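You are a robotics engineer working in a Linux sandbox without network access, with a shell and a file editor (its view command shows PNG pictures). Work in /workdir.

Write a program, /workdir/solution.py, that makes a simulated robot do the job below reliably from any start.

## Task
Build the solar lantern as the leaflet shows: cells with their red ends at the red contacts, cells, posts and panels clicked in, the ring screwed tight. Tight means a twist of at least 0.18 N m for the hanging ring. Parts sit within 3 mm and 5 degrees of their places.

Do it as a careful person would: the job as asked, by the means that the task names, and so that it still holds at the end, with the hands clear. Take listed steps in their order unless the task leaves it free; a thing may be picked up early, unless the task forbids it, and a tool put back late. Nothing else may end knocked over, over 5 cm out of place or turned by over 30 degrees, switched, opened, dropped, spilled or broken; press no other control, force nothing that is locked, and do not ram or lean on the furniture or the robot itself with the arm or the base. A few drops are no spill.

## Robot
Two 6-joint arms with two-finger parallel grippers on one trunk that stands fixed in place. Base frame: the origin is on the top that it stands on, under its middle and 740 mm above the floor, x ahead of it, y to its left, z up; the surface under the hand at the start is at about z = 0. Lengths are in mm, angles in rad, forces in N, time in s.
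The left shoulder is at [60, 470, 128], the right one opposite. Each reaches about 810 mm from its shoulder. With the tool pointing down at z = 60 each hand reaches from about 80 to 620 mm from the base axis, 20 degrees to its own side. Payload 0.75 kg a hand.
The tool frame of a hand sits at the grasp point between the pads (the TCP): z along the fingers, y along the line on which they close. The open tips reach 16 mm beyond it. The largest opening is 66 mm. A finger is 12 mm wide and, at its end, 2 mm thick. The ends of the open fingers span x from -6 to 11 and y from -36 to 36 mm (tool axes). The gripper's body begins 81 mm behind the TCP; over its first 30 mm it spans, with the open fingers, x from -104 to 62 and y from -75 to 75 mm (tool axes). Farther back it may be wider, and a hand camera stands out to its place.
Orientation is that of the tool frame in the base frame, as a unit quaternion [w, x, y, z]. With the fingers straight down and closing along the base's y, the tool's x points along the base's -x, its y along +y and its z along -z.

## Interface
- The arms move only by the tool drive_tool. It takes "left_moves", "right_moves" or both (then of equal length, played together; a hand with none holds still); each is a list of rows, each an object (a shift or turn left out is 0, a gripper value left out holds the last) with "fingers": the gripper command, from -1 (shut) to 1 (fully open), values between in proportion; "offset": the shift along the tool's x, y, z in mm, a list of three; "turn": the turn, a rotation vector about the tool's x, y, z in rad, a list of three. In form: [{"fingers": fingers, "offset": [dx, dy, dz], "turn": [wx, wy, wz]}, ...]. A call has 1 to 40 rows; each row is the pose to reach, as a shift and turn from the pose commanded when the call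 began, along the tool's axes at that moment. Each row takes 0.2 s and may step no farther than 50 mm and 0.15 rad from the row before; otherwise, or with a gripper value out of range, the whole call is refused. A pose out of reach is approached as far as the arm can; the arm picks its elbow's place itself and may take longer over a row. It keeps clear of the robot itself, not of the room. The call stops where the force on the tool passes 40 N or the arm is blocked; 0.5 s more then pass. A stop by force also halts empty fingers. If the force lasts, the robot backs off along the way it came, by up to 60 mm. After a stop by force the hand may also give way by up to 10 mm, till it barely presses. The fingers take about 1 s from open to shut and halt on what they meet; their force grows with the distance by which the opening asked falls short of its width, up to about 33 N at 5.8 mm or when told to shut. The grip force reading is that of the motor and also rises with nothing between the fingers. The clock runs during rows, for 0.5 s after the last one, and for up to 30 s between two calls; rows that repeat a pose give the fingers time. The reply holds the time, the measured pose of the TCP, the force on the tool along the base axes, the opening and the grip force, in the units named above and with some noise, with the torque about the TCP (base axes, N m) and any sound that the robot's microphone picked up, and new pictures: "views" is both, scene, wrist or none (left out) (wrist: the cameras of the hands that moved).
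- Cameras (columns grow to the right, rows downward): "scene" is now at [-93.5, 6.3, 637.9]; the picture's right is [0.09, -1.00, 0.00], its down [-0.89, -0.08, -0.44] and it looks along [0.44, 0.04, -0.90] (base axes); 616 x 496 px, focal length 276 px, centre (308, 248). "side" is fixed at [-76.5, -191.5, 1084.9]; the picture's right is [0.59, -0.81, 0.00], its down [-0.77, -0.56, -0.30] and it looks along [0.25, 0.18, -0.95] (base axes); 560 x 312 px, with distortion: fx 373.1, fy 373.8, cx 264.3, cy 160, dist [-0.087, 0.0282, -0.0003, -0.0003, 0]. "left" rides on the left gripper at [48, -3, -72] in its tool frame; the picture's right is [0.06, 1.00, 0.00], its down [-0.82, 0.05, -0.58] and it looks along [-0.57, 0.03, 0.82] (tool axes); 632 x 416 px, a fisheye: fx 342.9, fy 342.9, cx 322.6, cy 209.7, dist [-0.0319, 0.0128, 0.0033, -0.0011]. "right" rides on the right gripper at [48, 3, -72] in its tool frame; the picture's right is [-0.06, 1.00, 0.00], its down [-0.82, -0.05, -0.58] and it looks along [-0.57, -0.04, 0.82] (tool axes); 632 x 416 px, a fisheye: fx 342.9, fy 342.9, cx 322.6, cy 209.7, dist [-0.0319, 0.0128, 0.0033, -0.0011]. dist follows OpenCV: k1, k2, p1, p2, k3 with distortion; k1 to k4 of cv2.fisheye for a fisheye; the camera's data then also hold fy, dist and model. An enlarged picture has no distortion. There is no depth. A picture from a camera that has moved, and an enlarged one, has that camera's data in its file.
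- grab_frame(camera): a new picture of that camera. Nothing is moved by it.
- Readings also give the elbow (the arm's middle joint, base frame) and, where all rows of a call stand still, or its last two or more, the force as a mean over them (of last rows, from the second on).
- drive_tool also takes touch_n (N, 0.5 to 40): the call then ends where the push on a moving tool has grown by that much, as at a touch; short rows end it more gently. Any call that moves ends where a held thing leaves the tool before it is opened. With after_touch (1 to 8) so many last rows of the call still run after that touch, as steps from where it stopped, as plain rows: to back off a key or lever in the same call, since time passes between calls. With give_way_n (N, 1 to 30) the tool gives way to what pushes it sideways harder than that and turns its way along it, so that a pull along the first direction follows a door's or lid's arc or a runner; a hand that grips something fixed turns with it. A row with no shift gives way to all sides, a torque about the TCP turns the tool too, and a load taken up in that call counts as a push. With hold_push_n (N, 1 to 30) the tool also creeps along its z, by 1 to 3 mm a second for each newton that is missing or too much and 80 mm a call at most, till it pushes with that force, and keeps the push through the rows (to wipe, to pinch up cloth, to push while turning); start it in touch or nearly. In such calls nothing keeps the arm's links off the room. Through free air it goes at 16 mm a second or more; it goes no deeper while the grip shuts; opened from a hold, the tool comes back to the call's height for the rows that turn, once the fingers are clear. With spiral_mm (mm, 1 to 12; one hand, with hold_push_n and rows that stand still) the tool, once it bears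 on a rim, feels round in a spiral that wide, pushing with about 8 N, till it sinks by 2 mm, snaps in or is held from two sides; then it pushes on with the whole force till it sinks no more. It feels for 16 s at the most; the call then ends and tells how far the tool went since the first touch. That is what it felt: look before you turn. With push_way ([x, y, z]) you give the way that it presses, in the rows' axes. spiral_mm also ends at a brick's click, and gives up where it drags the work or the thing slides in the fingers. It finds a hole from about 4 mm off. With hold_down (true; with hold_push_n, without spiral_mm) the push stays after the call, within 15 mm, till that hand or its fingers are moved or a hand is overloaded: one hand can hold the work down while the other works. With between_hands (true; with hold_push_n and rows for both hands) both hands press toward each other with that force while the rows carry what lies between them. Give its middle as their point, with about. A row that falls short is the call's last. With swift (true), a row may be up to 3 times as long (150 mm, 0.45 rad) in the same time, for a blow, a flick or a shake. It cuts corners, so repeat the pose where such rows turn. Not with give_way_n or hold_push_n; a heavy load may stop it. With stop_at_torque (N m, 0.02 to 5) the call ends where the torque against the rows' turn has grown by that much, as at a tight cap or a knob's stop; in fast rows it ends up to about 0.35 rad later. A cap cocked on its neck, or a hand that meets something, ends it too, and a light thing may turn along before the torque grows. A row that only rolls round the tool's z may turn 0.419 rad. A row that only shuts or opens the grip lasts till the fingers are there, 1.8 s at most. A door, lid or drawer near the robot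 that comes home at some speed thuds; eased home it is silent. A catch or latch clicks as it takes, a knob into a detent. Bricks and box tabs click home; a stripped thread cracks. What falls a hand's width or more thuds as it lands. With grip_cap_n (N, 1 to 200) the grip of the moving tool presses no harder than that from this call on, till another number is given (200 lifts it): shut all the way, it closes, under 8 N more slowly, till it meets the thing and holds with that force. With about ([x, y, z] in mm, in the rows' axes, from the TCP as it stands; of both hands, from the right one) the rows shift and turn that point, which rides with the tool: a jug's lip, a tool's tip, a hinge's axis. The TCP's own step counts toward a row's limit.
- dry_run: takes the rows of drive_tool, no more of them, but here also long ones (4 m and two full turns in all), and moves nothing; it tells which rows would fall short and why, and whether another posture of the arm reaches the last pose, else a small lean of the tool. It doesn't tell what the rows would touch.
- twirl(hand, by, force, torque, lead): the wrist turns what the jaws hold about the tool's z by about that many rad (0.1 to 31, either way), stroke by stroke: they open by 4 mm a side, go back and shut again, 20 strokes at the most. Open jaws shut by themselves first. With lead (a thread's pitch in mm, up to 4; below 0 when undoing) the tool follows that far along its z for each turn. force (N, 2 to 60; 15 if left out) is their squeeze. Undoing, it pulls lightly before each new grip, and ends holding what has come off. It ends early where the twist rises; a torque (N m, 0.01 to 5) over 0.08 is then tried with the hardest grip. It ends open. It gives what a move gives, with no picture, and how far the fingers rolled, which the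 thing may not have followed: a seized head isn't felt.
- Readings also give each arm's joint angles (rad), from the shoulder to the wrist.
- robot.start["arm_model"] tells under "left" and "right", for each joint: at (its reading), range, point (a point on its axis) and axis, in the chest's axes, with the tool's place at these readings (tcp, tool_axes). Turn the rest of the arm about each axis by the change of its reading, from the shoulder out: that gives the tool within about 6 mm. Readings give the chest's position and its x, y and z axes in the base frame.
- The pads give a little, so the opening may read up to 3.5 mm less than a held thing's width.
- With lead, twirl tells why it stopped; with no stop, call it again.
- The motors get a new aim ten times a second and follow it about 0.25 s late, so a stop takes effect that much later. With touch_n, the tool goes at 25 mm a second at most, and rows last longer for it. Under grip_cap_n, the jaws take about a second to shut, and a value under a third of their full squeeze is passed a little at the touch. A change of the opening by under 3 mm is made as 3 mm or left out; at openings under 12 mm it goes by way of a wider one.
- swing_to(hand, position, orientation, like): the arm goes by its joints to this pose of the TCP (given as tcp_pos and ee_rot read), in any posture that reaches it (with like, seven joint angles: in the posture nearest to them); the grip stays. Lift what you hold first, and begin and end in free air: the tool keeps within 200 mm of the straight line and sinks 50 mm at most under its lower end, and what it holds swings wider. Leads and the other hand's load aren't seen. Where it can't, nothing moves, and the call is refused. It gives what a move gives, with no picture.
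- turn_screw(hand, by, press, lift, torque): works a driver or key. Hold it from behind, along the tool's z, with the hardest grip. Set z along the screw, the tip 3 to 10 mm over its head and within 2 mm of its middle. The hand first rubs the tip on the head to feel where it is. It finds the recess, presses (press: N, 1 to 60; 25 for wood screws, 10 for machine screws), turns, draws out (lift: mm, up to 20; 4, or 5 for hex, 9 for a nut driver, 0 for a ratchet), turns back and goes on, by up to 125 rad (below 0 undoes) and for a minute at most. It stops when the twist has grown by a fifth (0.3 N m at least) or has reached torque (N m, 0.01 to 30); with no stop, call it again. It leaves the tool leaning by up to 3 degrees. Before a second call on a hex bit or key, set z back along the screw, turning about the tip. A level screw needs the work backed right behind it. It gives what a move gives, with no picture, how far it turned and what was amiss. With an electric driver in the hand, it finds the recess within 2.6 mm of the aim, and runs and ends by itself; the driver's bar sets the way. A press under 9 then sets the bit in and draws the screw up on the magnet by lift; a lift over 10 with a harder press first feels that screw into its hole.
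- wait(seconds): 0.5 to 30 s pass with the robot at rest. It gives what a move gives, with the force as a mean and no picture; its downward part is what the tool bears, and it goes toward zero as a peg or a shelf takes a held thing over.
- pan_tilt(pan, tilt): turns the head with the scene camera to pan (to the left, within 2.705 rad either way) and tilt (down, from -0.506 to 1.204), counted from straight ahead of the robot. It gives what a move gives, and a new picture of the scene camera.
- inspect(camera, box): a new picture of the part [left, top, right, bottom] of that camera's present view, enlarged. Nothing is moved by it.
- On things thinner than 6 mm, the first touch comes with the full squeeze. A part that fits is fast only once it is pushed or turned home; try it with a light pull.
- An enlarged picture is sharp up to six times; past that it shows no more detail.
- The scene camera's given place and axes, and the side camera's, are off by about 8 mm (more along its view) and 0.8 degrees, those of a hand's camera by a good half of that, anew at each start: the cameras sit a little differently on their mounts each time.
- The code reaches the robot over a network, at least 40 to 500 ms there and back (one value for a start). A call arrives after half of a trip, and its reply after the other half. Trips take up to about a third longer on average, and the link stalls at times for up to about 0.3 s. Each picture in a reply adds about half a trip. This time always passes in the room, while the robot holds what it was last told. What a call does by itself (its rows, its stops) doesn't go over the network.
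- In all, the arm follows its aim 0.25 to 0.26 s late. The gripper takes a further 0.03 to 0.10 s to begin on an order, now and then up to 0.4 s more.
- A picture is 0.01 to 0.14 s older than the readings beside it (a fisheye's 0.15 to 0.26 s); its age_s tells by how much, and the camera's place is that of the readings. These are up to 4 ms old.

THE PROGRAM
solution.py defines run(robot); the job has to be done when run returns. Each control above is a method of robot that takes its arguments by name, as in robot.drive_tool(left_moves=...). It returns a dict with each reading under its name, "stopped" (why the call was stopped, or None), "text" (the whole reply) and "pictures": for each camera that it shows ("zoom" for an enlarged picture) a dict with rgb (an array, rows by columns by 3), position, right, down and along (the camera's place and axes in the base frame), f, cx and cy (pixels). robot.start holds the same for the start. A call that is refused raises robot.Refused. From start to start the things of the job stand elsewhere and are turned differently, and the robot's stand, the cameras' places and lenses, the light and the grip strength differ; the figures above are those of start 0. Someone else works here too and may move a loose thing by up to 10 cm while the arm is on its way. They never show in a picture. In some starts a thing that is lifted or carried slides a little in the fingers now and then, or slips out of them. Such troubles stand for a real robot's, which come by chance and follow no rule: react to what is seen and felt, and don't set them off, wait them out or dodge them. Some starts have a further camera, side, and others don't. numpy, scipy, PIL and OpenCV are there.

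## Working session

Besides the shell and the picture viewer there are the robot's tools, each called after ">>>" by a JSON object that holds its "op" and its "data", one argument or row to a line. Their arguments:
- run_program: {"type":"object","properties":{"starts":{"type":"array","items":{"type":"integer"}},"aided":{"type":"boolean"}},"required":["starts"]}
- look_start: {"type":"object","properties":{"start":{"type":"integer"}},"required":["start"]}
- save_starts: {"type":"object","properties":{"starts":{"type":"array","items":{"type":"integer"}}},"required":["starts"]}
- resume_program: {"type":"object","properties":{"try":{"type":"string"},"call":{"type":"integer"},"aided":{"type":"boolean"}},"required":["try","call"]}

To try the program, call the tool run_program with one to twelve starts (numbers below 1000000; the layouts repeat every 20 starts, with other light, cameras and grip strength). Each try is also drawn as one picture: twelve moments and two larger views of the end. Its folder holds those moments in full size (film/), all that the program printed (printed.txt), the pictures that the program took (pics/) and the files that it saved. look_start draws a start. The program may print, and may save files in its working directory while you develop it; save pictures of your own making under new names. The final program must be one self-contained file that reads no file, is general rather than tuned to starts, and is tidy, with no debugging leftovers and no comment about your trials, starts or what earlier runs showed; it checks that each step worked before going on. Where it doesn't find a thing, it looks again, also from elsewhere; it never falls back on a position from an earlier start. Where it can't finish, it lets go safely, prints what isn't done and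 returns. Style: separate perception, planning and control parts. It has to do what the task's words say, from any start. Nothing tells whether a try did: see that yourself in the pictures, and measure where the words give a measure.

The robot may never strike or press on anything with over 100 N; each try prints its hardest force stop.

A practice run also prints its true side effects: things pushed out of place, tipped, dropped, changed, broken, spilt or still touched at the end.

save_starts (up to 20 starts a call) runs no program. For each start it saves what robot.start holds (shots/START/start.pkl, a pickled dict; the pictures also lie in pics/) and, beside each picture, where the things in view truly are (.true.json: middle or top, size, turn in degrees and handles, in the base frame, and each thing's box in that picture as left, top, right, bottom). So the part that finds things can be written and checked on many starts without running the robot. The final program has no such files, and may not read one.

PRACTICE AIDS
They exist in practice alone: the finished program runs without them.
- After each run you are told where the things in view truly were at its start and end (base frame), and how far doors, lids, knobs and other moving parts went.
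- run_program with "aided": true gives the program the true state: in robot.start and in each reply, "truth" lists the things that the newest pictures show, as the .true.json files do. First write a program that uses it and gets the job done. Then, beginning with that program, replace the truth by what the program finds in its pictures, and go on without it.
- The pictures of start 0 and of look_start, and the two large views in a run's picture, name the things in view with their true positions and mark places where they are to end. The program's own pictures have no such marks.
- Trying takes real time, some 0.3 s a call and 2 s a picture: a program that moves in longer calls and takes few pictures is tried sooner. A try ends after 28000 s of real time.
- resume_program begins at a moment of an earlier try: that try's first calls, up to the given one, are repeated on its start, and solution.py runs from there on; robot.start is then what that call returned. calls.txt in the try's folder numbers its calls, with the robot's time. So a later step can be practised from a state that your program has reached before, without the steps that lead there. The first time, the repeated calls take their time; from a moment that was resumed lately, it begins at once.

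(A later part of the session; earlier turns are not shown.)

```bash
cd /workdir && cat src/g_bench.py src/h_job.py z_dev.py x_job.py build.py lg.sh
```

```text
# ---------------------------------------------------------------- the bench: what stands where

# Camera's side (from the direction of reach), tilt and distance of the looks that calibrate an arm.
CALIBRATION_LOOKS = [(180, 0, 300), (140, 25, 280), (90, 15, 250), (50, -20, 260), (-20, -45, 240), (-70, -15, 250),
                     (-110, 20, 250), (-170, 30, 250)]
IN_GRIP = np.r_[1.5, 0.4, 1.5, np.radians([1.0, 2.5, 1.5])]


class Bench:
    """The robot's knowledge of the work top, and the looks that keep it true."""

    def __init__(self, robot):
        self.link = Link(robot)
        self.arms = {hand: Arm(self.link, hand) for hand in self.link.hands}
        self.eyes = {hand: Camera(self.link, hand.side, hand.camera) for hand in self.arms}
        self.fixtures = [Body(foot_shape(), Pose(hand.foot)) for hand in self.arms] + [Body(mast_shape(), flat(22, 0))]
        self.scene = self.calibration = self.base = None
        self.parts = []

    def everything(self):
        return self.fixtures + self.parts + [body for hand in self.arms for body in hand.bodies]

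    def lantern(self, kinds=None):
        return [part for part in self.parts if self.base in part.chain() and (kinds is None or part.kind in kinds)]

    def loose(self, kind):
        return [part for part in self.parts if part.kind is kind and part.parent is None]

    def room(self, hand, without=()):
        return Room([body for body in self.everything() if hand.tool not in body.chain() and body not in without])

    def park(self, hand):
        place = hand.foot * [0, 0.9, 0] + [340, 0, 240]
        if np.linalg.norm(hand.tool.pose.p - place) > 40:
            self.arms[hand].travel(self.room(hand), Pose(place, hand_down(hand.azimuth(place) + 180)))

    def look(self, hand, points=None, margin=12):
        """A picture by a hand's camera, once the arm has come to rest."""
        self.link.call("wait", seconds=0.5)
        return self.eyes[hand].view(points, margin)

    def tiles(self):
        """Enlarged pictures by the scene camera that cover the work top."""
        return [self.scene.view(np.vstack([oblong((-30, 340), (y - 170, y + 170), z) for z in (0, 100)]), 0)
                for y in (-250, 0, 250)]

    def prepare(self):
        for hand in self.arms:
            self.park(hand)
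        picture = self.link.call("pan_tilt", pan=0, tilt=1.15)["pictures"]["scene"]
        self.scene = Camera(self.link, "scene", Body(local=camera_pose(picture)))
        self.scene.balance([200, 0, 0], self.everything())
        self.calibration = Calibration(list(self.arms), self.scene.body)
        tiles = self.tiles()
        self.parts = find_parts(tiles, [BASE, DECK, ROOF], self.everything(), doubt=12)
        self.base = next(part for part in self.parts if part.kind is BASE)
        for part in self.parts:
            self.calibration.add(None, self.scene.view(corners_of([part])), part, self.everything())
        self.calibration.solve()
        self.fixtures += find_parts([self.scene.view()], [LEAFLET], self.everything(), doubt=4)
        for hand in self.arms:
            Fit({hand.camera: spread(4, 4, 0.3, 0.3)}, hand.bodies).acquire(self.look(hand), hand.fingers, 40, play=3)
            self.calibration.add_fingers(hand)
            self.calibrate(hand, self.base, CALIBRATION_LOOKS)
            for part in self.parts:
                if part is not self.base and abs(part.pose.p[1] - hand.foot[1]) < 350:
                    self.calibrate(hand, part, [(-150, -10, 220)])
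            self.park(hand)
        missing = [kind for kind, _ in STEPS if not self.loose(kind)]
        self.parts += find_parts(self.tiles(), missing, self.everything())

    def calibrate(self, hand, landmark, looks):
        for yaw, tilt, distance in looks:
            point = landmark.pose([0, 0, 45])
            try:
                self.arms[hand].travel(self.room(hand), gaze(hand, point, hand.azimuth(point) + yaw, tilt, distance))
            except Setback:
                continue
            known = sum(s.hand is hand for s in self.calibration.sightings)
            if known == 0:
                self.eyes[hand].balance(point, self.everything())
            placed = landmark.local
            if known < 3:
                fit = Fit({hand.tool: spread(25, 25, 4, 4)}, self.everything()).acquire(self.look(hand), [landmark], 110)
                landmark.place(hand.pose_at(hand.q) @ hand.tool.pose.inv() @ landmark.pose)
                hand.update(hand.q, hand.width)
            view = self.look(hand, corners_of([landmark]), 20)
            fit = Fit({landmark: spread(4, 4, 0.7, 1)}, self.everything()).refine([(view, [landmark])], 4.0)
            if fit.support()[0] > 0.45:
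                self.calibration.add(hand, view, landmark, self.everything())
            landmark.local = placed
            self.calibration.solve()

    def locate(self, hand, part):
        """Fit a part that the hand is about to take, or has just set down."""
        view = self.look(hand, corners_of([part]), 35)
        fit = Fit({part: upright(part.pose, spread(4, 0.7, 0.7, 4 if part.kind.period else 0))}, self.everything())
        return fit.refine([(view, [part])], 4.0).support()[0]

    def check_grip(self, hand):
        """Fit the part in a hand."""
        view = self.look(hand, corners_of([hand.load]), 25)
        return Fit({hand.pinch: IN_GRIP}, self.everything()).refine([(view, [hand.load])], 2.5).support()[0]

    def sight(self, hand, play):
        """Fit the lantern, and the part that a hand holds over it, by that hand's camera and the scene camera."""
        bodies = self.lantern(hand.load.kind.marks) + [hand.load]
        points = corners_of(bodies)
        near = points[np.linalg.norm(points - hand.load.pose.p, axis=1) < 70]
        views = [self.look(hand, near, 25), self.scene.view(points)]
        self.base.local, mount = flat(*self.base.pose.p[:2], 0, self.base.pose.yaw), self.scene.body.local
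        free = {self.base: spread(play, 0.5, 0.15, play / 2), hand.pinch: IN_GRIP / 2, self.scene.body: spread(0.7, 1, 0.02, 0.03)}
        fit = Fit(free, self.everything()).refine([(view, bodies) for view in views], play)
        self.scene.body.local = mount
        return fit


# ---------------------------------------------------------------- the job


class Builder:
    def __init__(self, bench):
        self.bench = bench
        self.done = 0

    def install(self, kind, seat):
        bench = self.bench
        part = min(bench.loose(kind), key=lambda part: abs(part.pose.p[1]))
        hand, other = sorted(bench.arms, key=lambda hand: np.linalg.norm(hand.foot - part.pose.p))
        bench.park(other)
        grasp = next(plan_grasps(hand, bench.room(hand, [part]), part, bench.base.pose @ seat), None)
        if not grasp:
            raise Setback("there is no way to take it")
        self.take(part, grasp)
        self.insert(hand, seat @ grasp.put)
        self.release(hand, seat @ grasp.put)

    def take(self, part, grasp):
        bench, hand, kind = self.bench, grasp.hand, part.kind
        arm = bench.arms[hand]
        part.local = part.local @ grasp.take
        arm.travel(bench.room(hand), backed(part.pose @ grasp.grip, 45))
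        arm.jaws(WIDEST)
        bench.locate(hand, part)
        arm.jaws(kind.width + 12)
        goal = part.pose @ grasp.grip
        arm.slide(backed(goal, 20))
        arm.settle(goal, FINGERTIP)
        grip = grasp.grip.nudged(goal.twist_to(hand.tool.pose) * [1, 0, 1, 0, 1, 0])
        width = arm.jaws(0)
        if not kind.width - 4.5 < width < kind.width + 2:
            raise Setback("the grip missed")
        hand.load, hand.pinch.local = part, PINCH
        part.parent, part.local = hand.pinch, PINCH.inv() @ grip.inv()
        for pose in way_out(hand, part):
            arm.slide(pose)
        bench.check_grip(hand)

    def insert(self, hand, seat):
        bench, arm, part = self.bench, self.bench.arms[hand], hand.load
        kind = part.kind

        def goal(height):
            return (bench.base.pose @ seat).raised(height) @ hand.grip

        def height():
            return part.pose.p[2] - (bench.base.pose @ seat).p[2]

        arm.travel(bench.room(hand), goal(kind.entry + 10))
        bench.sight(hand, 3.0)
        arm.settle(goal(kind.entry + 3), hand.grip.inv().p)
        depth = max(kind.entry - 5, -3)
        for attempt in range(5):
            for _ in range(3):
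                bench.sight(hand, 1.0)
                if arm.trim(goal(kind.entry), hand.grip.inv().p) < 0.6:
                    break
            arm.dip(height() - depth, hand.grip.inv().p)
            if height() < kind.entry - 2.5 or kind.entry < 3:
                break
            bench.sight(hand, 1.0)
            arm.dip(height() - kind.entry - 3, hand.grip.inv().p)
        else:
            raise Setback("it doesn't enter")
        if depth > -3:
            arm.slide(goal(-3), free=False)
        bench.sight(hand, 1.5)
        if kind.click:
            clicks = bench.link.clicks
            for force in (6, 10, 14, 18, 22, 26):
                if bench.link.clicks == clicks:
                    arm.press(force, hand.grip.inv().p)
        arm.relax()

    def release(self, hand, seat):
        bench, arm, part = self.bench, self.bench.arms[hand], hand.load
        arm.jaws(part.kind.width + 2.5)
        hand.load, part.parent, part.local = None, bench.base, seat
        arm.slide(backed(hand.tool.pose, 40))
        arm.jaws(part.kind.width + 25)
        view = bench.look(hand, corners_of(bench.lantern()))
        free = {bench.base: spread(2, 0.3, 0.1, 1.5), part: spread(1, 2, 2, 2 if part.kind.period else 0)}
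        Fit(free, bench.everything()).refine([(v, bench.lantern()) for v in (view, bench.scene.view(corners_of(bench.lantern())))], 3.0)
import pickle,io,os,time,base64,zlib,traceback,types
from PIL import Image
np.set_printoptions(precision=2,suppress=True,linewidth=220)
class DEV: quiet=0; calls=0; n=0; depth=0; link=None; truth=None; snaps=True; t0=time.time(); keep=False
def LOG(*a):
    t=DEV.link.reply.get('clock',0) if DEV.link else 0
    with open('log.txt','a') as f: print(f'[{DEV.calls} {t:.0f}s]'+' '*DEV.depth,*a,file=f)
def tw(t): return ' '.join(f'{x:.1f}' for x in t[:3])+' |'+' '.join(f'{x:.1f}' for x in np.degrees(t[3:6]))
def ps(p): return f'({p.p[0]:.1f},{p.p[1]:.1f},{p.p[2]:.1f} y{p.yaw:.1f} l{p.lean:.1f})'
def nm(b):
    if hasattr(b,'kind'): return b.kind.name
    for h in (DEV.link.hands if DEV.link else []):
        if b is h.tool: return h.side+'.tool'
        if b is h.camera: return h.side+'.cam'
        if b is h.pinch: return 'pinch'
        if b in h.fingers: return 'finger'
    return 'scene' if b.shape is None else 'body'
def SNAP(view,bodies,others,label=''):
    DEV.n+=1
    if not DEV.snaps: return DEV.n
    os.makedirs('o',exist_ok=True)
    im=np.clip(view.rgb,0,255).astype(np.uint8).copy()
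    for b in bodies:
        o=Outline(view,b,others,5)
        if not len(o): continue
        o.search(3); w=o.match(1.4)[1]
        for p,x in zip(o.pixels,w): cv2.circle(im,(int(p[0]*16),int(p[1]*16)),14,(0,0,255) if x>.5 else (255,0,255),-1,cv2.LINE_AA,4)
    cv2.putText(im,f'{DEV.n} c{DEV.calls} {label}',(4,18),0,.6,(255,128,0),2)
    Image.fromarray(im).save(f'o/{DEV.n:04d}.jpg',quality=88); return DEV.n
def report(fit,sights,what):
    ns=[SNAP(v,bs,fit.others,what) for v,bs in sights[-2:]]
    bodies=list(dict.fromkeys(b for _,bs in sights for b in bs))
    sup=', '.join(f'{nm(b)} {fit.support(b)[0]:.2f}/{fit.support(b)[1]:.0f}' for b in bodies)
    LOG(what,ns,sup,';','; '.join(f'{nm(n)} {tw(d)}' for n,d in zip(fit.nodes,fit.drift().reshape(-1,6))))
def hush(fn,after=None):
    def w(*a,**k):
        DEV.quiet+=1
        try: r=fn(*a,**k)
        finally: DEV.quiet-=1
        if after and not DEV.quiet: after(r,*a,**k)
        return r
    return w
Fit.refine=hush(Fit.refine,lambda r,s,sights,*a,**k:report(s,sights,'refine'))
Fit.acquire=hush(Fit.acquire,lambda r,s,v,bs,*a,**k:report(s,[(v,bs)],'acquire'))
find_parts=hush(find_parts,lambda r,vs,kinds,others,*a,**k:LOG('found',len(r),'of',len(kinds),[SNAP(v,r,others+r,'find') for v in vs],'; '.join(nm(p)+ps(p.pose) for p in r)))
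_call=Link.call
def call(self,name,**k):
    DEV.link=self; r=_call(self,name,**k); DEV.calls+=1
    if r.get('truth'): DEV.truth=r['truth']
    extra=[l for l in r['text'].split('\n') if l and not l.startswith(('left_','right_','chest','head','clock','taken')) and 'joints allow' not in l and 'cy of its own' not in l]
    if r.get('stopped') or extra: LOG('CALL',name,r.get('stopped'),extra)
    return r
Link.call=call
def fmt(x):
    if isinstance(x,Pose): return ps(x)
    if isinstance(x,Body): return nm(x)
    if isinstance(x,Hand): return x.side
    if isinstance(x,Kind): return x.name
    if isinstance(x,(float,np.floating)): return f'{x:.2f}'
    if isinstance(x,(list,tuple)): return '['+','.join(fmt(y) for y in x[:6])+']'
    if isinstance(x,(np.ndarray,int,str,bool,np.bool_)) or x is None: return str(x)
    return type(x).__name__
def trace(cls,name,after=None):
    fn=getattr(cls,name)
    def w(self,*a,**k):
        head=' '.join([name,*[fmt(x) for x in a if not isinstance(x,np.ndarray)]])
        if cls is not Arm: LOG('>',head)
        DEV.depth+=1
        try: r=fn(self,*a,**k)
        except Setback as e: LOG('!',name,e); raise
        finally: DEV.depth-=1
        x=after(self,r,*a,**k) if after else None
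        if r is not None or x: LOG('<',head if cls is Arm else name,'' if r is None else fmt(r),x or '')
        return r
    setattr(cls,name,w)
def _persist(o):
    if isinstance(o,type) and globals().get(o.__name__) is o and o.__module__==Pose.__module__: return ('g',o.__name__)
    if isinstance(o,Kind): return ('g',next(n for n,v in globals().items() if v is o))
    if isinstance(o,Shape):
        for n,v in globals().items():
            if isinstance(v,Kind) and v.shape is o: return ('s',n)
    if DEV.link and o is DEV.link.robot: return ('r',)
def SAVE(name,obj):
    with open(name,'wb') as f:
        p=pickle.Pickler(f); p.persistent_id=_persist; p.dump(obj)
def LOAD(data,robot=None):
    u=pickle.Unpickler(io.BytesIO(data)); u.persistent_load=lambda i: robot if i[0]=='r' else globals()[i[1]] if i[0]=='g' else globals()[i[1]].shape
    return u.load()
def _slim(self):
    d=dict(vars(self)); d.update(gradients={},halved=None,smooth=None,rgb=np.clip(self.rgb if DEV.keep else self.rgb[:4,:4],0,255).astype(np.uint8)); return d
def _fat(self,d):
    vars(self).update(d); self.rgb=self.rgb.astype(np.float32); self.smooth=cv2.GaussianBlur(self.rgb,(0,0),0.7)
View.__getstate__=_slim; View.__setstate__=_fat
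Link.__getstate__=lambda s: dict(vars(s),reply={k:v for k,v in s.reply.items() if k!='pictures'})
def TRUTH(parts):
    T=DEV.truth or []; T=T['things'] if isinstance(T,dict) else T; out=[]
    for p in parts:
        c=[x for x in T if p.kind.name.split()[-1].lower() in x['name'].lower()]
        if c:
            x=min(c,key=lambda x:np.linalg.norm(p.centre-x['centre'])); out.append(f"{nm(p)} {p.centre-x['centre']} y{wrap(p.pose.yaw-x['yaw'],p.kind.period or 1):.1f}")
    LOG('truth:','; '.join(out))
def _st(s):
    h=s.hand; r=s.link.reply; x=f"F{np.array(r[h.side+'_force'])} w{h.width:.1f}"
    return x+(f' load{ps(DEV.bench.base.pose.inv()@h.load.pose)}' if h.load and DEV.bench.base and DEV.bench.base is not h.load and abs(h.load.pose.p[1])<140 else '')
def _miss(s,goal): return 'miss '+str(s.hand.tool.pose.p-goal.p)+str(np.degrees(rotvec(s.hand.tool.pose.R@goal.R.T)))+' '+_st(s)
trace(Arm,'travel',lambda s,r,room,goal:_miss(s,goal))
trace(Arm,'slide',lambda s,r,goal,*a,**k:_miss(s,goal))
trace(Arm,'trim',lambda s,r,goal,point:f'point miss {s.hand.tool.pose(point)-goal(point)} '+_st(s))
for n in('press','relax','jaws','dip'): trace(Arm,n,lambda s,r,*a,**k:_st(s))
for n in vars(Builder):
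    if not n.startswith('_'): trace(Builder,n)
_solve=Calibration.solve
def solve(s):
    r=_solve(s); DEV.cal=r; return r
Calibration.solve=solve
_send=Arm.send
def send(s,aims,**k):
    q0,a0=s.hand.q,s.aim; r=_send(s,aims,**k); R=s.link.reply
    with open('joints.pkl','ab') as f: pickle.dump(dict(call=DEV.calls,side=s.hand.side,q0=q0,a0=a0,aims=np.array(aims),q=s.hand.q,way=s.way,bias=s.bias,sag=s.chain.weight(s.hand.q)/STIFFNESS,F=R[s.hand.side+'_force'],T=R[s.hand.side+'_torque'],raw=R[s.hand.side+'_joint angles'],load=s.hand.load and s.hand.load.kind.name),f)
    return r
Arm.send=send
STATE=None; STOP=18
def run(robot):
    if STATE: 
        job,DEV.calls=LOAD(zlib.decompress(base64.b85decode(STATE)),robot); DEV.bench=job.bench; DEV.link=job.bench.link
    else:
        DEV.bench=Bench(robot); job=Builder(DEV.bench); job.bench.prepare(); LOG('cal',DEV.cal); TRUTH(job.bench.parts)
    try:
        while job.done<STOP:
            LOG('=== STEP',job.done,'call',DEV.calls,'real',round(time.time()-DEV.t0)); SAVE(f'state{job.done}.pkl',(job,DEV.calls))
            job.install(*STEPS[job.done]); job.done+=1; TRUTH(job.bench.lantern()[-1:])
        SAVE(f'state{job.done}.pkl',(job,DEV.calls))
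    except Setback as e: print('step',job.done,e)
    LOG('end call',DEV.calls,'real',round(time.time()-DEV.t0))
import glob,sys,base64,zlib,re,pickletools
src=''.join(open(f).read() for f in sorted(glob.glob('/workdir/src/[a-y]_*.py')))
for extra in sys.argv[1:]:
    if '=' in extra: src+='\n'+extra+'\n'
    elif ':' in extra:
        run,step=extra.split(':'); d=glob.glob(f'/workdir/runs/{run}*')[0]
        src+='\nSTATE='+repr(base64.b85encode(zlib.compress(open(f'{d}/state{step}.pkl','rb').read())))+'\n'
        print(d,[l for l in open(d+'/log.txt') if f'=== STEP {step} ' in l or 'end call' in l])
    else: src+='\n\n'+open('/workdir/'+extra).read()
open('/workdir/solution.py','w').write(src)
compile(src,'solution.py','exec'); print(len(src.splitlines()),'lines')
#!/bin/bash
# lg.sh RUN FROM [TO]
sed -n "/=== STEP $2 /,/=== STEP ${3:-99} /p" /workdir/runs/$1*/log.txt | sed 's/; scene.*//; s/  */ /g; s/ [0-9]*s\]/]/; s/\[ /[/g; s/ Room//; s/refine/R/' | grep -v "${4:-XXXX}" | cut -c1-${W:-200}
```

```bash
cd /workdir && ./lg.sh 019 9 11 'jaws' | head -120; ls runs/019_start6 | head -40; tail -5 runs/019_start6/calls.txt
```

```text
[571] === STEP 9 call 571 real 521
[571] > install wide pane (0.0,36.0,39.0 y0.0 l0.0)
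[571] > take wide pane Grasp
[572] < travel (268.7,362.4,137.7 y89.0 l165.4) miss [0.35 1.47 -0.5 ][0.01 0.14 -0.04] F[5.1 -3. 1.8] w37.1
[575] R [113] wide pane 0.95/314 ; wide pane -4.2 3.9 0.3 |3.3 1.6 -0.3
[577] < slide (271.9,354.8,113.2 y89.6 l164.0) miss [-0.81 0.03 0.58][0.01 -0.21 -0.51] F[0.5 -0.5 3.7] w15.4
[578] < slide (271.6,349.3,93.9 y89.6 l164.0) miss [0.41 0.25 -0.03][0.01 0.02 -0. ] F[0.1 1.5 3.8] w15.4
[580] < slide (271.3,348.9,118.9 y89.9 l163.9) miss [-0.78 -0.19 -0.34][-0.1 0.19 -0.21] F[-0.6 0.5 -4.7] w1.9
[582] R [114] wide pane 0.75/160 ; pinch 0.8 0.1 -0.1 |-0.1 1.3 0.3
[582] > insert left (0.0,36.0,39.0 y180.0 l0.0)
[583] < travel (256.3,77.4,221.3 y99.3 l163.8) miss [0.52 -0.26 -0.06][-0.01 -0.15 0.21] F[4.8 -9.3 3.4] w1.9 load(0.3,36.4,133.9 y-179.8 l0.1)
[586] R [115, 116] deck 0.87/210, post 0.94/151, post 0.92/153, post 0.89/123, post 0.91/313, wide pane 0.65/227 ; base 0.4 0.7 -1.3 |-0.1 0.1 0.0; pinch 0.4 -0.1 -2.1 |-0.0 -0.7 -0.2
[587] < slide (257.0,76.2,210.1 y99.0 l164.5) miss [-0.03 -0.59 -1.14][0.07 -0.16 -0.01] F[-0.9 1. 1.1] w1.9 load(0.4,36.0,125.9 y180.0 l0.2)
[590] R [117, 118] deck 0.86/231, post 0.88/156, post 0.91/143, post 0.93/129, post 0.91/258, wide pane 0.64/269 ; base -0.3 0.0 -0.6 |0.0 0.1 0.0; pinch 0.0 -0.1 -0.3 |-0.0 0.1 0.1
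[597] < trim (256.9,76.3,207.6 y99.1 l164.4) 0.95 point miss [-0.16 0.25 1.48] F[-0.5 -0.5 -1.2] w1.9 load(-0.4,35.9,125.5 y179.8 l0.3)
[600] R [119, 120] deck 0.84/224, post 0.88/155, post 0.91/145, post 0.90/123, post 0.90/256, wide pane 0.65/272 ; base -0.5 -0.2 -0.7 |0.0 0.1 0.1; pinch 0.1 -0.1 -0.5 |-0.0 -0.1 0.0
[603] < trim (256.6,76.5,207.1 y99.3 l164.5) 0.70 point miss [-0.16 0.07 2.69] F[0.1 0. -1.5] w1.9 load(-0.3,35.9,126.7 y179.8 l0.2)
[606] R [121, 122] deck 0.84/224, post 0.90/158, post 0.91/148, post 0.92/125, post 0.91/258, wide pane 0.63/264 ; base -0.3 -0.0 -0.6 |0.0 0.1 0.0; pinch 0.1 -0.0 -0.1 |0.0 0.1 -0.0
[606] < trim (256.6,76.8,207.1 y99.3 l164.4) 0.00 point miss [-0.06 -0. 2.74] F[-0.3 -0.3 -1.8] w1.9 load(-0.2,36.0,126.7 y179.8 l0.3)
[607] < dip 7.74 F[-3.9 5.2 -1.8] w1.9 load(-0.8,36.0,118.9 y179.8 l1.4)
[608] CALL drive_tool None ['heard: pop, pop']
[608] < slide (256.6,76.8,119.1 y99.3 l164.4) miss [1.25 -0.97 6.02][-0.49 -0.1 0.51] F[-0.4 -0.8 13.5] w1.9 load(1.9,37.2,42.1 y-179.5 l0.5)
[611] R [123, 124] deck 0.75/243, post 0.89/200, post 0.83/378, post 0.86/155, post 0.90/188, wide pane 0.38/81 ; base 1.4 1.4 0.1 |0.2 0.2 -0.5; pinch -0.3 -0.0 -0.1 |0.1 1.2 0.2
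[612] < relax F[-1.2 3.2 -2.8] w1.9 load(-1.0,35.5,41.2 y-179.1 l0.6)
[612] > release left (0.0,36.0,39.0 y180.0 l0.0)
[613] CALL drive_tool None ['heard: snap, snap']
[614] < slide (256.1,86.7,163.8 y99.7 l164.0) miss [0.11 0.17 1.09][-0.25 -0.07 -0.09] F[-0.2 0.3 -4.1] w5.8
[618] R [125, 126] deck 0.91/468, base 0.80/556, wide pane 0.93/248, cell 0.00/0, cell 0.00/0, post 0.85/179, post 0.87/402, post 0.92/457, post 0.92/455, mirror cone 0.37/54, LED column 0.60/107 ; ba
[618] truth: LED column [4.23 -1.09 -2.24] y-3.5
[618] === STEP 10 call 618 real 571
[618] > install wide pane (0.0,-36.0,39.0 y0.0 l0.0)
[618] > take wide pane Grasp
[619] < travel (209.9,360.3,138.3 y89.5 l166.6) miss [-0.2 0.61 0.22][0.19 0.29 0.41] F[3. -2.8 1.8] w27.8
[622] R [127] wide pane 0.93/302 ; wide pane -1.8 2.8 -0.3 |2.4 1.3 -0.3
[624] < slide (212.0,355.1,113.2 y89.9 l165.3) miss [-0.18 0.47 -0.06][-0.05 -0.4 0.03] F[0.1 -1.5 2.8] w14.7
[625] < slide (211.6,350.1,93.8 y89.9 l165.3) miss [-0.45 -0.67 0.24][0.01 0.32 0.33] F[1.7 1.2 4.1] w14.7
[627] < slide (210.9,349.4,118.6 y90.3 l165.3) miss [0.33 0.15 0.04][0.17 -0.11 -0.19] F[-0.4 0.2 -4.8] w1.9
[629] R [128] wide pane 0.74/160 ; pinch -0.2 0.1 -0.2 |-0.1 -0.0 0.3
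[629] > insert left (0.0,-36.0,39.0 y180.0 l0.0)
[630] < travel (186.4,65.0,220.2 y99.3 l165.4) miss [0.14 -0.89 0.17][-0.07 0.08 0.07] F[-3.3 5.8 -3.4] w1.9 load(0.3,-36.7,134.2 y-179.9 l0.1)
[633] R [129, 130] deck 0.82/322, post 0.91/332, post 0.00/0, post 0.87/154, post 0.83/100, wide pane 0.62/234 ; base 0.0 -0.2 -0.5 |-0.2 0.2 -0.0; pinch 1.2 -0.2 -0.7 |-0.2 -0.5 0.5
[634] < slide (186.2,64.0,212.6 y99.8 l165.7) miss [0.42 -0.16 0.43][0. 0.02 0.14] F[1.4 -0.5 2.8] w1.9 load(-0.0,-35.9,127.4 y-179.9 l0.0)
[637] R [131, 132] deck 0.82/322, post 0.91/271, post 0.00/0, post 0.87/131, post 0.92/131, wide pane 0.60/270 ; base -0.2 0.2 0.1 |-0.1 0.2 -0.1; pinch -0.1 -0.1 -0.3 |-0.0 0.0 0.1
[637] < trim (186.4,64.3,209.8 y99.8 l165.7) 0.00 point miss [0.14 -0.19 2.78] F[0.3 -0.1 2.6] w1.9 load(-0.1,-36.1,126.8 y-179.9 l0.1)
[638] < dip 7.78 F[-1.8 4.8 -1.9] w1.9 load(-0.3,-36.3,117.4 y-179.8 l1.3)
[639] CALL drive_tool None ['heard: pop']
[639] < slide (186.4,64.3,121.8 y99.8 l165.7) miss [-0.25 -0.21 3.13][-0.07 -0.15 0.05] F[0.6 0.6 12.4] w1.9 load(0.3,-36.1,39.1 y-180.0 l0.2)
[642] R [133, 134] deck 0.75/285, post 0.87/157, post 0.00/0, post 0.84/345, post 0.96/122, wide pane 0.57/137 ; base 0.2 -0.3 -0.4 |-0.3 0.5 0.4; pinch -0.7 -0.4 0.7 |0.8 1.0 -0.8
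[643] < relax F[1.2 -1.7 1.2] w1.9 load(-0.6,-37.7,38.8 y-179.7 l1.0)
[643] > release left (0.0,-36.0,39.0 y180.0 l0.0)
[644] CALL drive_tool None ['heard: snap']
[645] < slide (184.9,73.8,163.7 y99.9 l165.6) miss [-0.25 0.14 1.19][-0.29 0.1 -0.04] F[0.7 -1.7 -5.5] w5.8
[649] R [135, 136] deck 0.88/412, base 0.86/629, wide pane 0.73/207, wide pane 0.89/141, cell 0.00/0, cell 0.00/0, post 0.80/274, post 0.90/286, post 0.85/283, post 0.92/187, mirror cone 0.61/76, LED 
[649] truth: LED column [4.88 -1.43 -1.94] y-3.3
[649] === STEP 11 call 649 real 610
calls.txt
film
film.png
joints.pkl
log.txt
o
pics
printed.txt
solution.py
state1.pkl
state10.pkl
state11.pkl
state12.pkl
state13.pkl
state14.pkl
state15.pkl
state2.pkl
state3.pkl
state4.pkl
state5.pkl
state6.pkl
state7.pkl
state8.pkl
state9.pkl
827 1381.0 s drive_tool
828 1382.3 s drive_tool
829 1383.7 s wait
830 1384.1 s inspect
831 1384.7 s inspect
```

```bash
cd /workdir && grep -n "heard\|=== STEP" runs/019_start6/log.txt | cut -c1-110 | sed 's/  */ /g'; ./lg.sh 019 11 99 'jaws\|R \[' | cut -c1-170
```

```text
1:[146 288s] === STEP 1 call 146 real 99
34:[195 366s] CALL drive_tool None ['heard: snap']
43:[202 376s] === STEP 2 call 202 real 152
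76:[258 471s] === STEP 3 call 258 real 206
108:[314 558s] === STEP 4 call 314 real 256
140:[364 637s] === STEP 5 call 364 real 305
168:[404 709s] CALL drive_tool None ['heard: snap']
177:[411 719s] === STEP 6 call 411 real 362
204:[451 784s] CALL drive_tool None ['heard: snap']
213:[458 794s] === STEP 7 call 458 real 413
238:[500 860s] CALL drive_tool None ['heard: snap']
247:[507 870s] === STEP 8 call 507 real 461
274:[564 955s] CALL drive_tool None ['heard: snap']
283:[571 965s] === STEP 9 call 571 real 521
306:[608 1026s] CALL drive_tool None ['heard: pop, pop']
311:[613 1032s] CALL drive_tool None ['heard: snap, snap']
317:[618 1038s] === STEP 10 call 618 real 571
336:[639 1081s] CALL drive_tool None ['heard: pop']
341:[644 1087s] CALL drive_tool None ['heard: snap']
347:[649 1093s] === STEP 11 call 649 real 610
379:[703 1177s] === STEP 12 call 703 real 659
399:[732 1230s] CALL drive_tool None ['heard: pop, pop']
404:[737 1236s] CALL drive_tool None ['heard: snap']
410:[742 1242s] === STEP 13 call 742 real 703
441:[786 1313s] === STEP 14 call 786 real 752
[649] === STEP 11 call 649 real 610
[649] > install narrow pane (46.0,0.0,39.0 y90.0 l0.0)
[649] > take narrow pane Grasp
[650] < travel (267.5,222.6,134.7 y89.6 l177.3) miss [-0.56 -0.01 -0.12][-0.09 -0.05 0.08] F[5. -6.5 1.7] w27.5
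[655] < slide (270.6,222.7,108.9 y89.5 l178.7) miss [-0.18 0.61 0.2 ][0.05 -0.4 -0.05] F[0.3 -1.3 2.8] w15.0
[656] < slide (270.3,223.1,88.9 y89.5 l178.7) miss [0.63 0.14 0.18][-0.07 0.26 -0.01] F[0.5 -1.8 4.5] w15.0
[658] < slide (270.4,223.8,113.1 y89.4 l178.2) miss [-0.08 -0.3 -0.26][0.02 -0.11 -0.06] F[-1. 0.5 -4.3] w1.9
[660] > insert left (46.0,0.0,39.0 y-90.0 l0.0)
[661] < travel (232.3,11.3,215.1 y-170.6 l178.6) miss [0.12 0.14 0.92][0.13 0. -0.32] F[6.1 -14.7 5.3] w1.9 load(44.8,-0.3,134.9 y-90.3 l0.1)
[665] < slide (232.4,10.4,209.0 y-170.4 l178.5) miss [-0.88 0.25 0.4 ][0.25 0.02 -0.19] F[5.4 -14.8 4.3] w1.9 load(44.5,-1.5,127.4 y-90.2 l0.3)
[676] < trim (231.3,10.9,207.5 y-170.4 l179.3) 1.48 point miss [0.55 0.05 2.32] F[1.1 -2.6 0.5] w1.9 load(45.5,0.9,126.3 y-90.1 l0.5)
[681] < trim (231.3,11.1,208.7 y-170.4 l179.2) 1.84 point miss [0.24 -0.13 -0.62] F[1.4 -4.7 0.5] w1.9 load(45.7,0.4,123.4 y-90.1 l0.6)
[691] < trim (231.3,10.0,208.8 y-170.5 l178.9) 1.01 point miss [0. 0.56 0.15] F[0.5 0.9 -0.8] w1.9 load(45.0,0.5,124.1 y-90.0 l0.7)
[692] < dip 5.15 F[-0.3 3.7 -0.4] w1.9 load(45.0,0.3,118.1 y-90.0 l0.9)
[693] < slide (231.3,10.0,120.8 y-170.5 l178.9) miss [0.76 0.96 -0.74][0.04 0.04 0.34] F[0.6 -0.5 3.3] w1.9 load(45.1,0.8,35.3 y-89.7 l0.1)
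[697] < relax F[1.5 -2.6 0.3] w1.9 load(45.6,0.4,34.9 y-90.2 l0.5)
[697] > release left (46.0,0.0,39.0 y-90.0 l0.0)
[699] < slide (232.5,10.2,159.8 y-170.1 l178.8) miss [-0.12 0.37 2.04][-0.16 -0.06 -0.06] F[-0.8 0.7 -4.9] w5.8
[703] truth: LED column [4.96 -1.3 -2.26] y-3.0
[703] === STEP 12 call 703 real 659
[703] > install narrow pane (-46.0,0.0,39.0 y90.0 l0.0)
[703] > take narrow pane Grasp
[704] < travel (208.4,222.8,134.8 y89.7 l178.2) miss [0.83 0.81 -1.68][0.14 -0.05 0.53] F[0.3 0. 3. ] w27.5
[709] < slide (211.0,222.9,108.9 y89.4 l178.2) miss [-0.18 0.2 -0.5 ][-0.01 -0.18 0.2 ] F[-1. -1.8 4.1] w15.0
[710] < slide (210.4,223.3,88.9 y89.4 l178.2) miss [-0.65 0.45 -1.14][0. 0.11 -0.13] F[-0.4 -0.9 2.1] w15.0
[711] < slide (210.4,223.3,88.9 y89.4 l178.2) miss [-0.19 0.74 -0.38][0.27 0.02 0.27] F[-1.2 3.3 -3.2] w15.0
[713] < slide (210.0,223.3,113.8 y89.6 l178.0) miss [-0.2 0.02 -0.75][0.02 0.07 -0.09] F[-0.3 0.5 -4.6] w1.9
[715] > insert left (-46.0,0.0,39.0 y-90.0 l0.0)
[716] < travel (218.2,102.5,215.4 y-170.3 l178.8) miss [0.16 0.7 0.22][0.05 0.02 -0.18] F[-3.6 8.8 -5. ] w1.9 load(-47.3,-0.3,134.2 y-90.2 l0.1)
[720] < slide (218.0,102.6,207.8 y-169.9 l179.3) miss [-0.75 -0.11 0.08][0.15 0.34 0.07] F[4.2 -9.2 2.6] w1.9 load(-46.6,-1.1,127.1 y-89.9 l0.4)
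[730] < trim (217.7,102.5,205.6 y-169.9 l178.9) 0.53 point miss [-0.48 0.13 2.62] F[-0.5 -1.3 -0.7] w1.9 load(-46.4,-0.9,126.6 y-89.9 l0.1)
[731] < dip 7.62 F[-1. 2.5 0.3] w1.9 load(-45.6,-0.8,119.0 y-89.9 l1.0)
[732] CALL drive_tool None ['heard: pop, pop']
[732] < slide (217.7,102.5,117.6 y-169.9 l178.9) miss [0.18 -1.2 2.57][-0.02 0. 0.12] F[1.3 -3.7 11.9] w1.9 load(-44.8,-0.0,38.6 y-89.9 l0.0)
[736] < relax F[0.3 -0.2 -0.2] w1.9 load(-44.7,0.6,38.7 y-90.2 l0.7)
[736] > release left (-46.0,0.0,39.0 y-90.0 l0.0)
[737] CALL drive_tool None ['heard: snap']
[738] < slide (218.6,101.8,160.3 y-169.8 l178.8) miss [-0.06 -0.59 0.86][-0.07 0.01 -0.16] F[-0.6 -0.6 -4.7] w5.8
[742] truth: LED column [4.65 -1.37 -1.65] y-3.8
[742] === STEP 13 call 742 real 703
[742] > install roof (0.0,0.0,118.5 y0.0 l0.0)
[743] < travel (340.0,423.1,240.0 y170.5 l180.0) miss [-0.51 -0.03 -0.28][0.09 0.13 0.07] F[6.1 -2.8 3.2] w27.8
[743] > take roof Grasp
[744] < travel (227.3,-221.2,83.1 y-120.4 l168.0) miss [0.33 0.15 0.12][0.05 -0.17 0.34] F[1.5 0.7 3.6] w65.9
[749] < slide (230.0,-216.2,58.4 y-120.3 l168.1) miss [-0.54 -0.77 -0.77][-0.2 0.02 -0.03] F[-0.5 -1.1 2.7] w38.1
[750] < slide (232.1,-212.7,38.9 y-120.3 l168.1) miss [0.63 0.76 0.2 ][-0.03 -0.14 -0.07] F[0.5 0.3 3.7] w38.1
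[752] < slide (233.0,-211.7,64.1 y-120.2 l167.9) miss [-0.24 -0.58 -1.52][-0.12 0.13 0.06] F[0.3 0.9 -4.9] w24.6
[754] > insert right (0.0,0.0,118.5 y180.0 l0.0)
[755] < travel (223.6,56.1,201.8 y-110.4 l167.6) miss [0.42 0.03 -0.38][-0.08 0.01 -0.4 ] F[-3.3 -13.1 -5.2] w24.6 load(-0.3,0.1,169.6 y179.6 l0.1)
[759] < slide (222.7,56.0,194.9 y-110.4 l167.4) miss [0.65 -0.55 -0.78][-0.24 0.11 0.23] F[4.9 15.6 2.8] w24.6 load(0.5,0.6,162.2 y-179.8 l0.3)
[768] < trim (222.8,56.2,192.1 y-110.4 l167.5) 5.22 point miss [0.59 0.27 -2.78] F[1.9 6.7 0.9] w24.6 load(-0.4,0.7,157.2 y180.0 l0.1)
[774] < trim (222.9,56.0,192.1 y-110.5 l167.5) 0.26 point miss [0.22 0.38 -2.99] F[3.1 8.8 1.7] w24.6 load(-0.5,0.3,157.0 y-180.0 l0.1)
[775] < dip 2.01 F[-4.4 -12.6 -4. ] w24.6 load(-0.2,0.3,152.4 y-180.0 l0.4)
[776] < slide (222.9,56.0,147.6 y-110.5 l167.5) miss [-0.53 0.82 2.71][0.42 -0.05 -0.19] F[4.1 12.5 3.1] w24.3 load(-1.1,-0.3,118.2 y179.8 l0.4)
[780] < relax F[2. 4.3 0.4] w24.3 load(-1.2,0.4,117.0 y-179.9 l0.4)
[780] > release right (0.0,0.0,118.5 y180.0 l0.0)
[782] < slide (219.3,48.6,188.9 y-110.7 l166.8) miss [-0.76 -0.06 1. ][0.05 -0.24 0.03] F[0.4 0.5 -3.9] w28.5
[786] truth: LED column [3.69 -1.54 0.18] y-3.8
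[786] === STEP 14 call 786 real 752
[786] > install seal (0.0,0.0,141.5 y0.0 l0.0)
[786] > take seal Grasp
[787] < travel (140.8,-316.2,69.6 y-120.6 l165.1) miss [-0.45 -0.02 -0.79][0.3 -0.04 0.13] F[1.8 5.8 -0.7] w51.5
[792] < slide (137.7,-320.8,45.0 y-120.6 l165.0) miss [0.08 -0.25 0.48][0.24 0.02 0.02] F[-0.4 1.3 2.8] w33.9
[793] < slide (135.2,-325.3,25.6 y-120.6 l165.0) miss [0.98 0.17 0.14][0.04 -0.23 0.03] F[-0.5 0.5 3.2] w33.9
[795] < slide (135.9,-325.4,50.8 y-120.6 l165.2) miss [-0.39 -0.81 -0.62][-0.39 0.24 0.02] F[-0.3 -0.2 -4.4] w20.2
[797] > insert right (0.0,0.0,141.5 y-150.0 l0.0)
[798] < travel (226.8,50.9,190.3 y130.2 l160.7) miss [0.65 -0.39 -1.06][0.1 -0.14 0.03] F[-4.6 -12.5 -4.2] w20.2 load(0.3,0.6,168.9 y-150.0 l0.2)
[802] < slide (227.0,49.8,182.6 y130.1 l160.7) miss [-0.32 -0.55 1.69][0.19 -0.2 0.18] F[7.6 14.2 3.2] w20.2 load(0.3,-0.4,164.7 y-149.8 l0.3)
[803] < slide (227.0,49.8,182.6 y130.1 l160.7) miss [-0.63 0.45 0.47][0.06 0.16 -0.08] F[-4.1 -11.8 -4.8] w20.2 load(-0.8,-0.6,163.5 y-150.1 l0.2)
[814] < trim (226.8,50.0,179.7 y130.1 l160.8) 1.09 point miss [0.45 0.11 3.84] F[2.4 4.9 1.1] w20.2 load(-0.2,0.4,163.8 y-150.2 l0.1)
[819] < trim (226.9,50.1,179.9 y130.2 l161.0) 0.22 point miss [0.27 -0.06 3.89] F[2.4 4. 0.7] w20.2 load(-0.1,0.2,163.9 y-150.1 l0.2)
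[820] < dip 8.89 F[-5.8 -10.7 -3. ] w20.2 load(-0.1,0.2,152.7 y-150.1 l1.2)
[821] < slide (226.9,50.1,158.4 y130.2 l161.0) miss [0.56 0.15 2.67][0.04 -0. -0.29] F[2.9 7.5 -0.4] w20.2 load(-0.1,0.6,141.2 y-150.3 l0.0)
[825] < relax F[1.3 2.2 -0.1] w20.2 load(-0.9,0.3,141.4 y-150.2 l0.3)
[825] > release right (0.0,0.0,141.5 y-150.0 l0.0)
[827] < slide (235.2,39.8,199.2 y130.0 l160.9) miss [-0.02 -0.13 1.03][0.26 0.02 -0.2 ] F[0.6 1.5 -4.3] w24.3
[831] truth: LED column [3.57 -1.85 0.26] y-3.9
[831] end call 831 real 800
```

```bash
cd /workdir && ls runs/019_start6/film runs/019_start6/pics | head -30; ls runs/019_start6/pics | wc -l; cat runs/019_start6/printed.txt | tail -30 | cut -c1-300
```

```text
runs/019_start6/film:
00_0s.png
01_46s.png
02_89s.png
03_141s.png
04_218s.png
05_301s.png
06_479s.png
07_663s.png
08_866s.png
09_1013s.png
10_1185s.png
11_1385s.png

runs/019_start6/pics:
176_zoom.json
176_zoom.png
180_zoom.json
180_zoom.png
190_zoom.json
190_zoom.png
194_zoom.json
194_zoom.png
195_zoom.json
195_zoom.png
198_zoom.json
198_zoom.png
199_zoom.json
199_zoom.png
202_zoom.json
370
```

View /workdir/runs/019_start6/film.png

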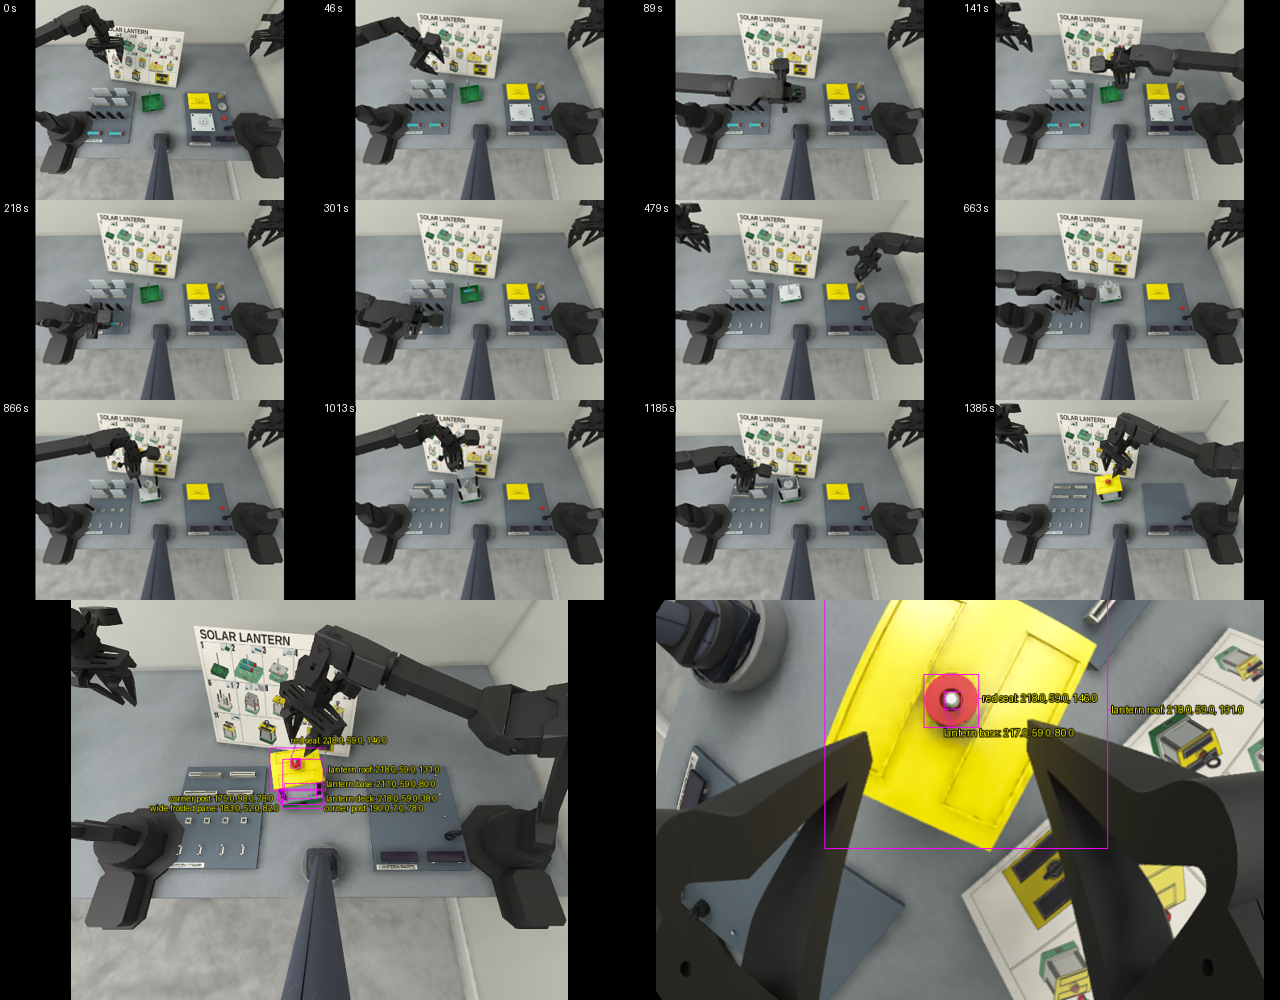

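```bash
cd /workdir && cat t_plan.py dev.py | head -90
```

```text
exec(open('/workdir/dev.py').read())
NAMES={BASE:'lantern base',DECK:'lantern deck',ROOF:'lantern roof',COLUMN:'led column',CONE:'mirror cone',SEAL:'red seal',CELL:'lantern cell',POST:'corner post',WIDE_PANE:'wide frosted pane',NARROW_PANE:'narrow frosted pane',RING:'ring',PANEL:'panel'}
def world(st):
    S=pickle.load(open(f'shots/{st}/start.pkl','rb')); T=json.load(open(glob.glob(f'shots/{st}/pics/*scene.true.json')[0])); T=T['things'] if isinstance(T,dict) else T
    T=T+[dict(name='ring',centre=[75,-330,0],yaw=-90),dict(name='panel',centre=[22,-192,0],yaw=-90),dict(name='panel',centre=[22,-308,0],yaw=-90)]
    parts=[Part(k,flat(*x['centre'][:2],k.rest,x['yaw'])) for k in NAMES for x in T if x['name']==NAMES[k]]
    return [Hand(s,S) for s in('left','right')],parts
if __name__=='__main__':
  for st in map(int,sys.argv[1:]):
    hands,parts=world(st); base=parts[0]; fix=[Body(foot_shape(),Pose(h.foot)) for h in hands]+[Body(mast_shape(),flat(22,0)),Body(leaflet_shape(),flat(345,0))]
    out=[]; t=time.time()
    for kind,seat in STEPS:
        part=min([p for p in parts if p.kind is kind and p.parent is None],key=lambda p:abs(p.pose.p[1]))
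        h=hands[int(part.pose.p[1]<0)]; room=Room([p for p in parts+fix if p is not part])
        g=next(plan_grasps(h,room,part,base.pose@seat),None)
        if g:
            a,b=part.pose@g.take@g.grip,base.pose@seat@g.put@g.grip
            out.append(f'{kind.name[:3]}{kind.grips.index(g.grip)}/{180-b.lean:.0f}')
        else: out.append('NONE-'+kind.name[:3])
        part.parent=base; part.local=seat
    print(st,ps(base.pose),' '.join(out),f'{time.time()-t:.0f}s')
import sys; sys.path.insert(0,"/workdir")
import glob,pickle,json,time,sys,os
_src=''.join(open(f).read() for f in sorted(glob.glob('/workdir/src/[a-y]_*.py')))
open('/tmp/_all.py','w').write(_src)
exec(compile(_src,'/tmp/_all.py','exec'))
from PIL import Image
np.set_printoptions(precision=2,suppress=True,linewidth=200)
def campose(c):
    u,_,v=np.linalg.svd(np.array([c['right'],c['down'],c['along']]).T); return Pose(c['position'],u@v)
def draw(view,bodies,others,k=1,crop=None,label=None):
    im=cv2.resize(np.clip(view.rgb,0,255).astype(np.uint8),None,fx=k,fy=k,interpolation=cv2.INTER_CUBIC)
    for b in bodies:
        o=Outline(view,b,others,4)
        if not len(o): continue
        o.search(3); w=o.match(1.2)[1]
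        for p,x in zip((o.pixels+.5)*k-.5,w): cv2.circle(im,(int(p[0]*16),int(p[1]*16)),12,(0,0,255) if x>.5 else (255,0,255),-1,cv2.LINE_AA,4)
    if crop: im=np.ascontiguousarray(im[int(crop[1]*k):int(crop[3]*k),int(crop[0]*k):int(crop[2]*k)])
    if label: cv2.putText(im,label,(4,16),0,.55,(255,128,0),2)
    return im
def sheet(ims,out='/workdir/v/a.png',cols=3,scale=1):
    if scale!=1: ims=[cv2.resize(i,None,fx=scale,fy=scale,interpolation=cv2.INTER_AREA) for i in ims]
    h=max(i.shape[0] for i in ims);w=max(i.shape[1] for i in ims)
    W=np.zeros((h*((len(ims)+cols-1)//cols),w*min(cols,len(ims)),3),np.uint8)
    for k,i in enumerate(ims): W[h*(k//cols):h*(k//cols)+i.shape[0],w*(k%cols):w*(k%cols)+i.shape[1]]=i
    Image.fromarray(W).save(out)
def dimfit(items,keys,rounds=4,sig=3.0,reach=(6,4,3,3)):
    """items: list of (view, [(body,maker)], others, free dict)"""
    for rd in range(rounds):
        nodes=[];sg=[]
        for v,bs,ot,fr in items:
            for n,s in fr.items():
                if n not in nodes: nodes.append(n); sg.append(s)
        N=6*len(nodes); outs=[]
        makers={b:m for v,bs,ot,fr in items for b,m in bs}
        dV={}
        for b,m in makers.items():
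            b.shape=m(); dV[b]=[]
            for k in keys:
                D[k]+=.01; dV[b].append((m().vertices-b.shape.vertices)/.01); D[k]-=.01
            dV[b]=np.array(dV[b])
        for v,bs,ot,fr in items:
            for b,m in bs:
                o=Outline(v,b,ot,3)
                if len(o)==0: continue
                o.search(reach[min(rd,len(reach)-1)]); J=o.jacobian(nodes); Jb=o.jacobian([b])[:,:3] if b not in v.camera.chain() else 0
                dP=dV[b][:,o.ends[:,0]]*(1-o.share)+dV[b][:,o.ends[:,1]]*o.share
                outs.append((o,np.c_[J,np.einsum('knj,nj->nk',dP,Jb)],dP))
        st=np.r_[1/np.concatenate(sg)**2,np.ones(len(keys))/sig**2]; acc=np.zeros(len(st))
        for s in np.geomspace(reach[min(rd,len(reach)-1)]/2,.8,8):
            H=np.diag(st); g=-st*acc
            for o,J,dP in outs:
                m,w=o.match(s); w=w/(o.noise()**2+s*s); H+=J.T@(J*w[:,None]); g+=J.T@(m*w)
            d=np.linalg.solve(H,g); acc+=d
            for n,t in zip(nodes,d[:N].reshape(-1,6)): n.local=n.local.nudged(t)
            for k,x in zip(keys,d[N:]): D[k]+=x
            for o,J,dP in outs: o.points=o.points+np.einsum('k,knj->nj',d[N:],dP)
        for b,m in makers.items(): b.shape=m()
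    sd=np.sqrt(np.diag(np.linalg.inv(H)))[N:]
    print(', '.join(f"{k}={D[k]:.2f}({s:.2f})" for k,s in zip(keys,sd)))
def rect(view,pose,xs,ys,k=6,grid=5):
    X,Y=np.meshgrid(np.arange(xs[0],xs[1],1/k),np.arange(ys[1],ys[0],-1/k))
    uv=view.project(pose(np.c_[X.ravel(),Y.ravel(),0*X.ravel()])).reshape(*X.shape,2).astype(np.float32)
    im=cv2.remap(np.clip(view.rgb,0,255).astype(np.uint8),uv,None,cv2.INTER_CUBIC)
    for x in range(int(np.ceil(xs[0]/grid))*grid,xs[1],grid):
        for y in range(int(np.ceil(ys[0]/grid))*grid,ys[1],grid):
            cv2.circle(im,(int((x-xs[0])*k),int((ys[1]-y)*k)),1,(255,0,0) if x%(2*grid)==0 and y%(2*grid)==0 else (0,0,255),-1)
        if x%(2*grid)==0: cv2.putText(im,str(x),(int((x-xs[0])*k)-8,12),0,.4,(255,0,255),1)
    for y in range(int(np.ceil(ys[0]/grid/2))*grid*2,ys[1],grid*2): cv2.putText(im,str(y),(0,int((ys[1]-y)*k)+4),0,.4,(255,0,255),1)
    return im
```

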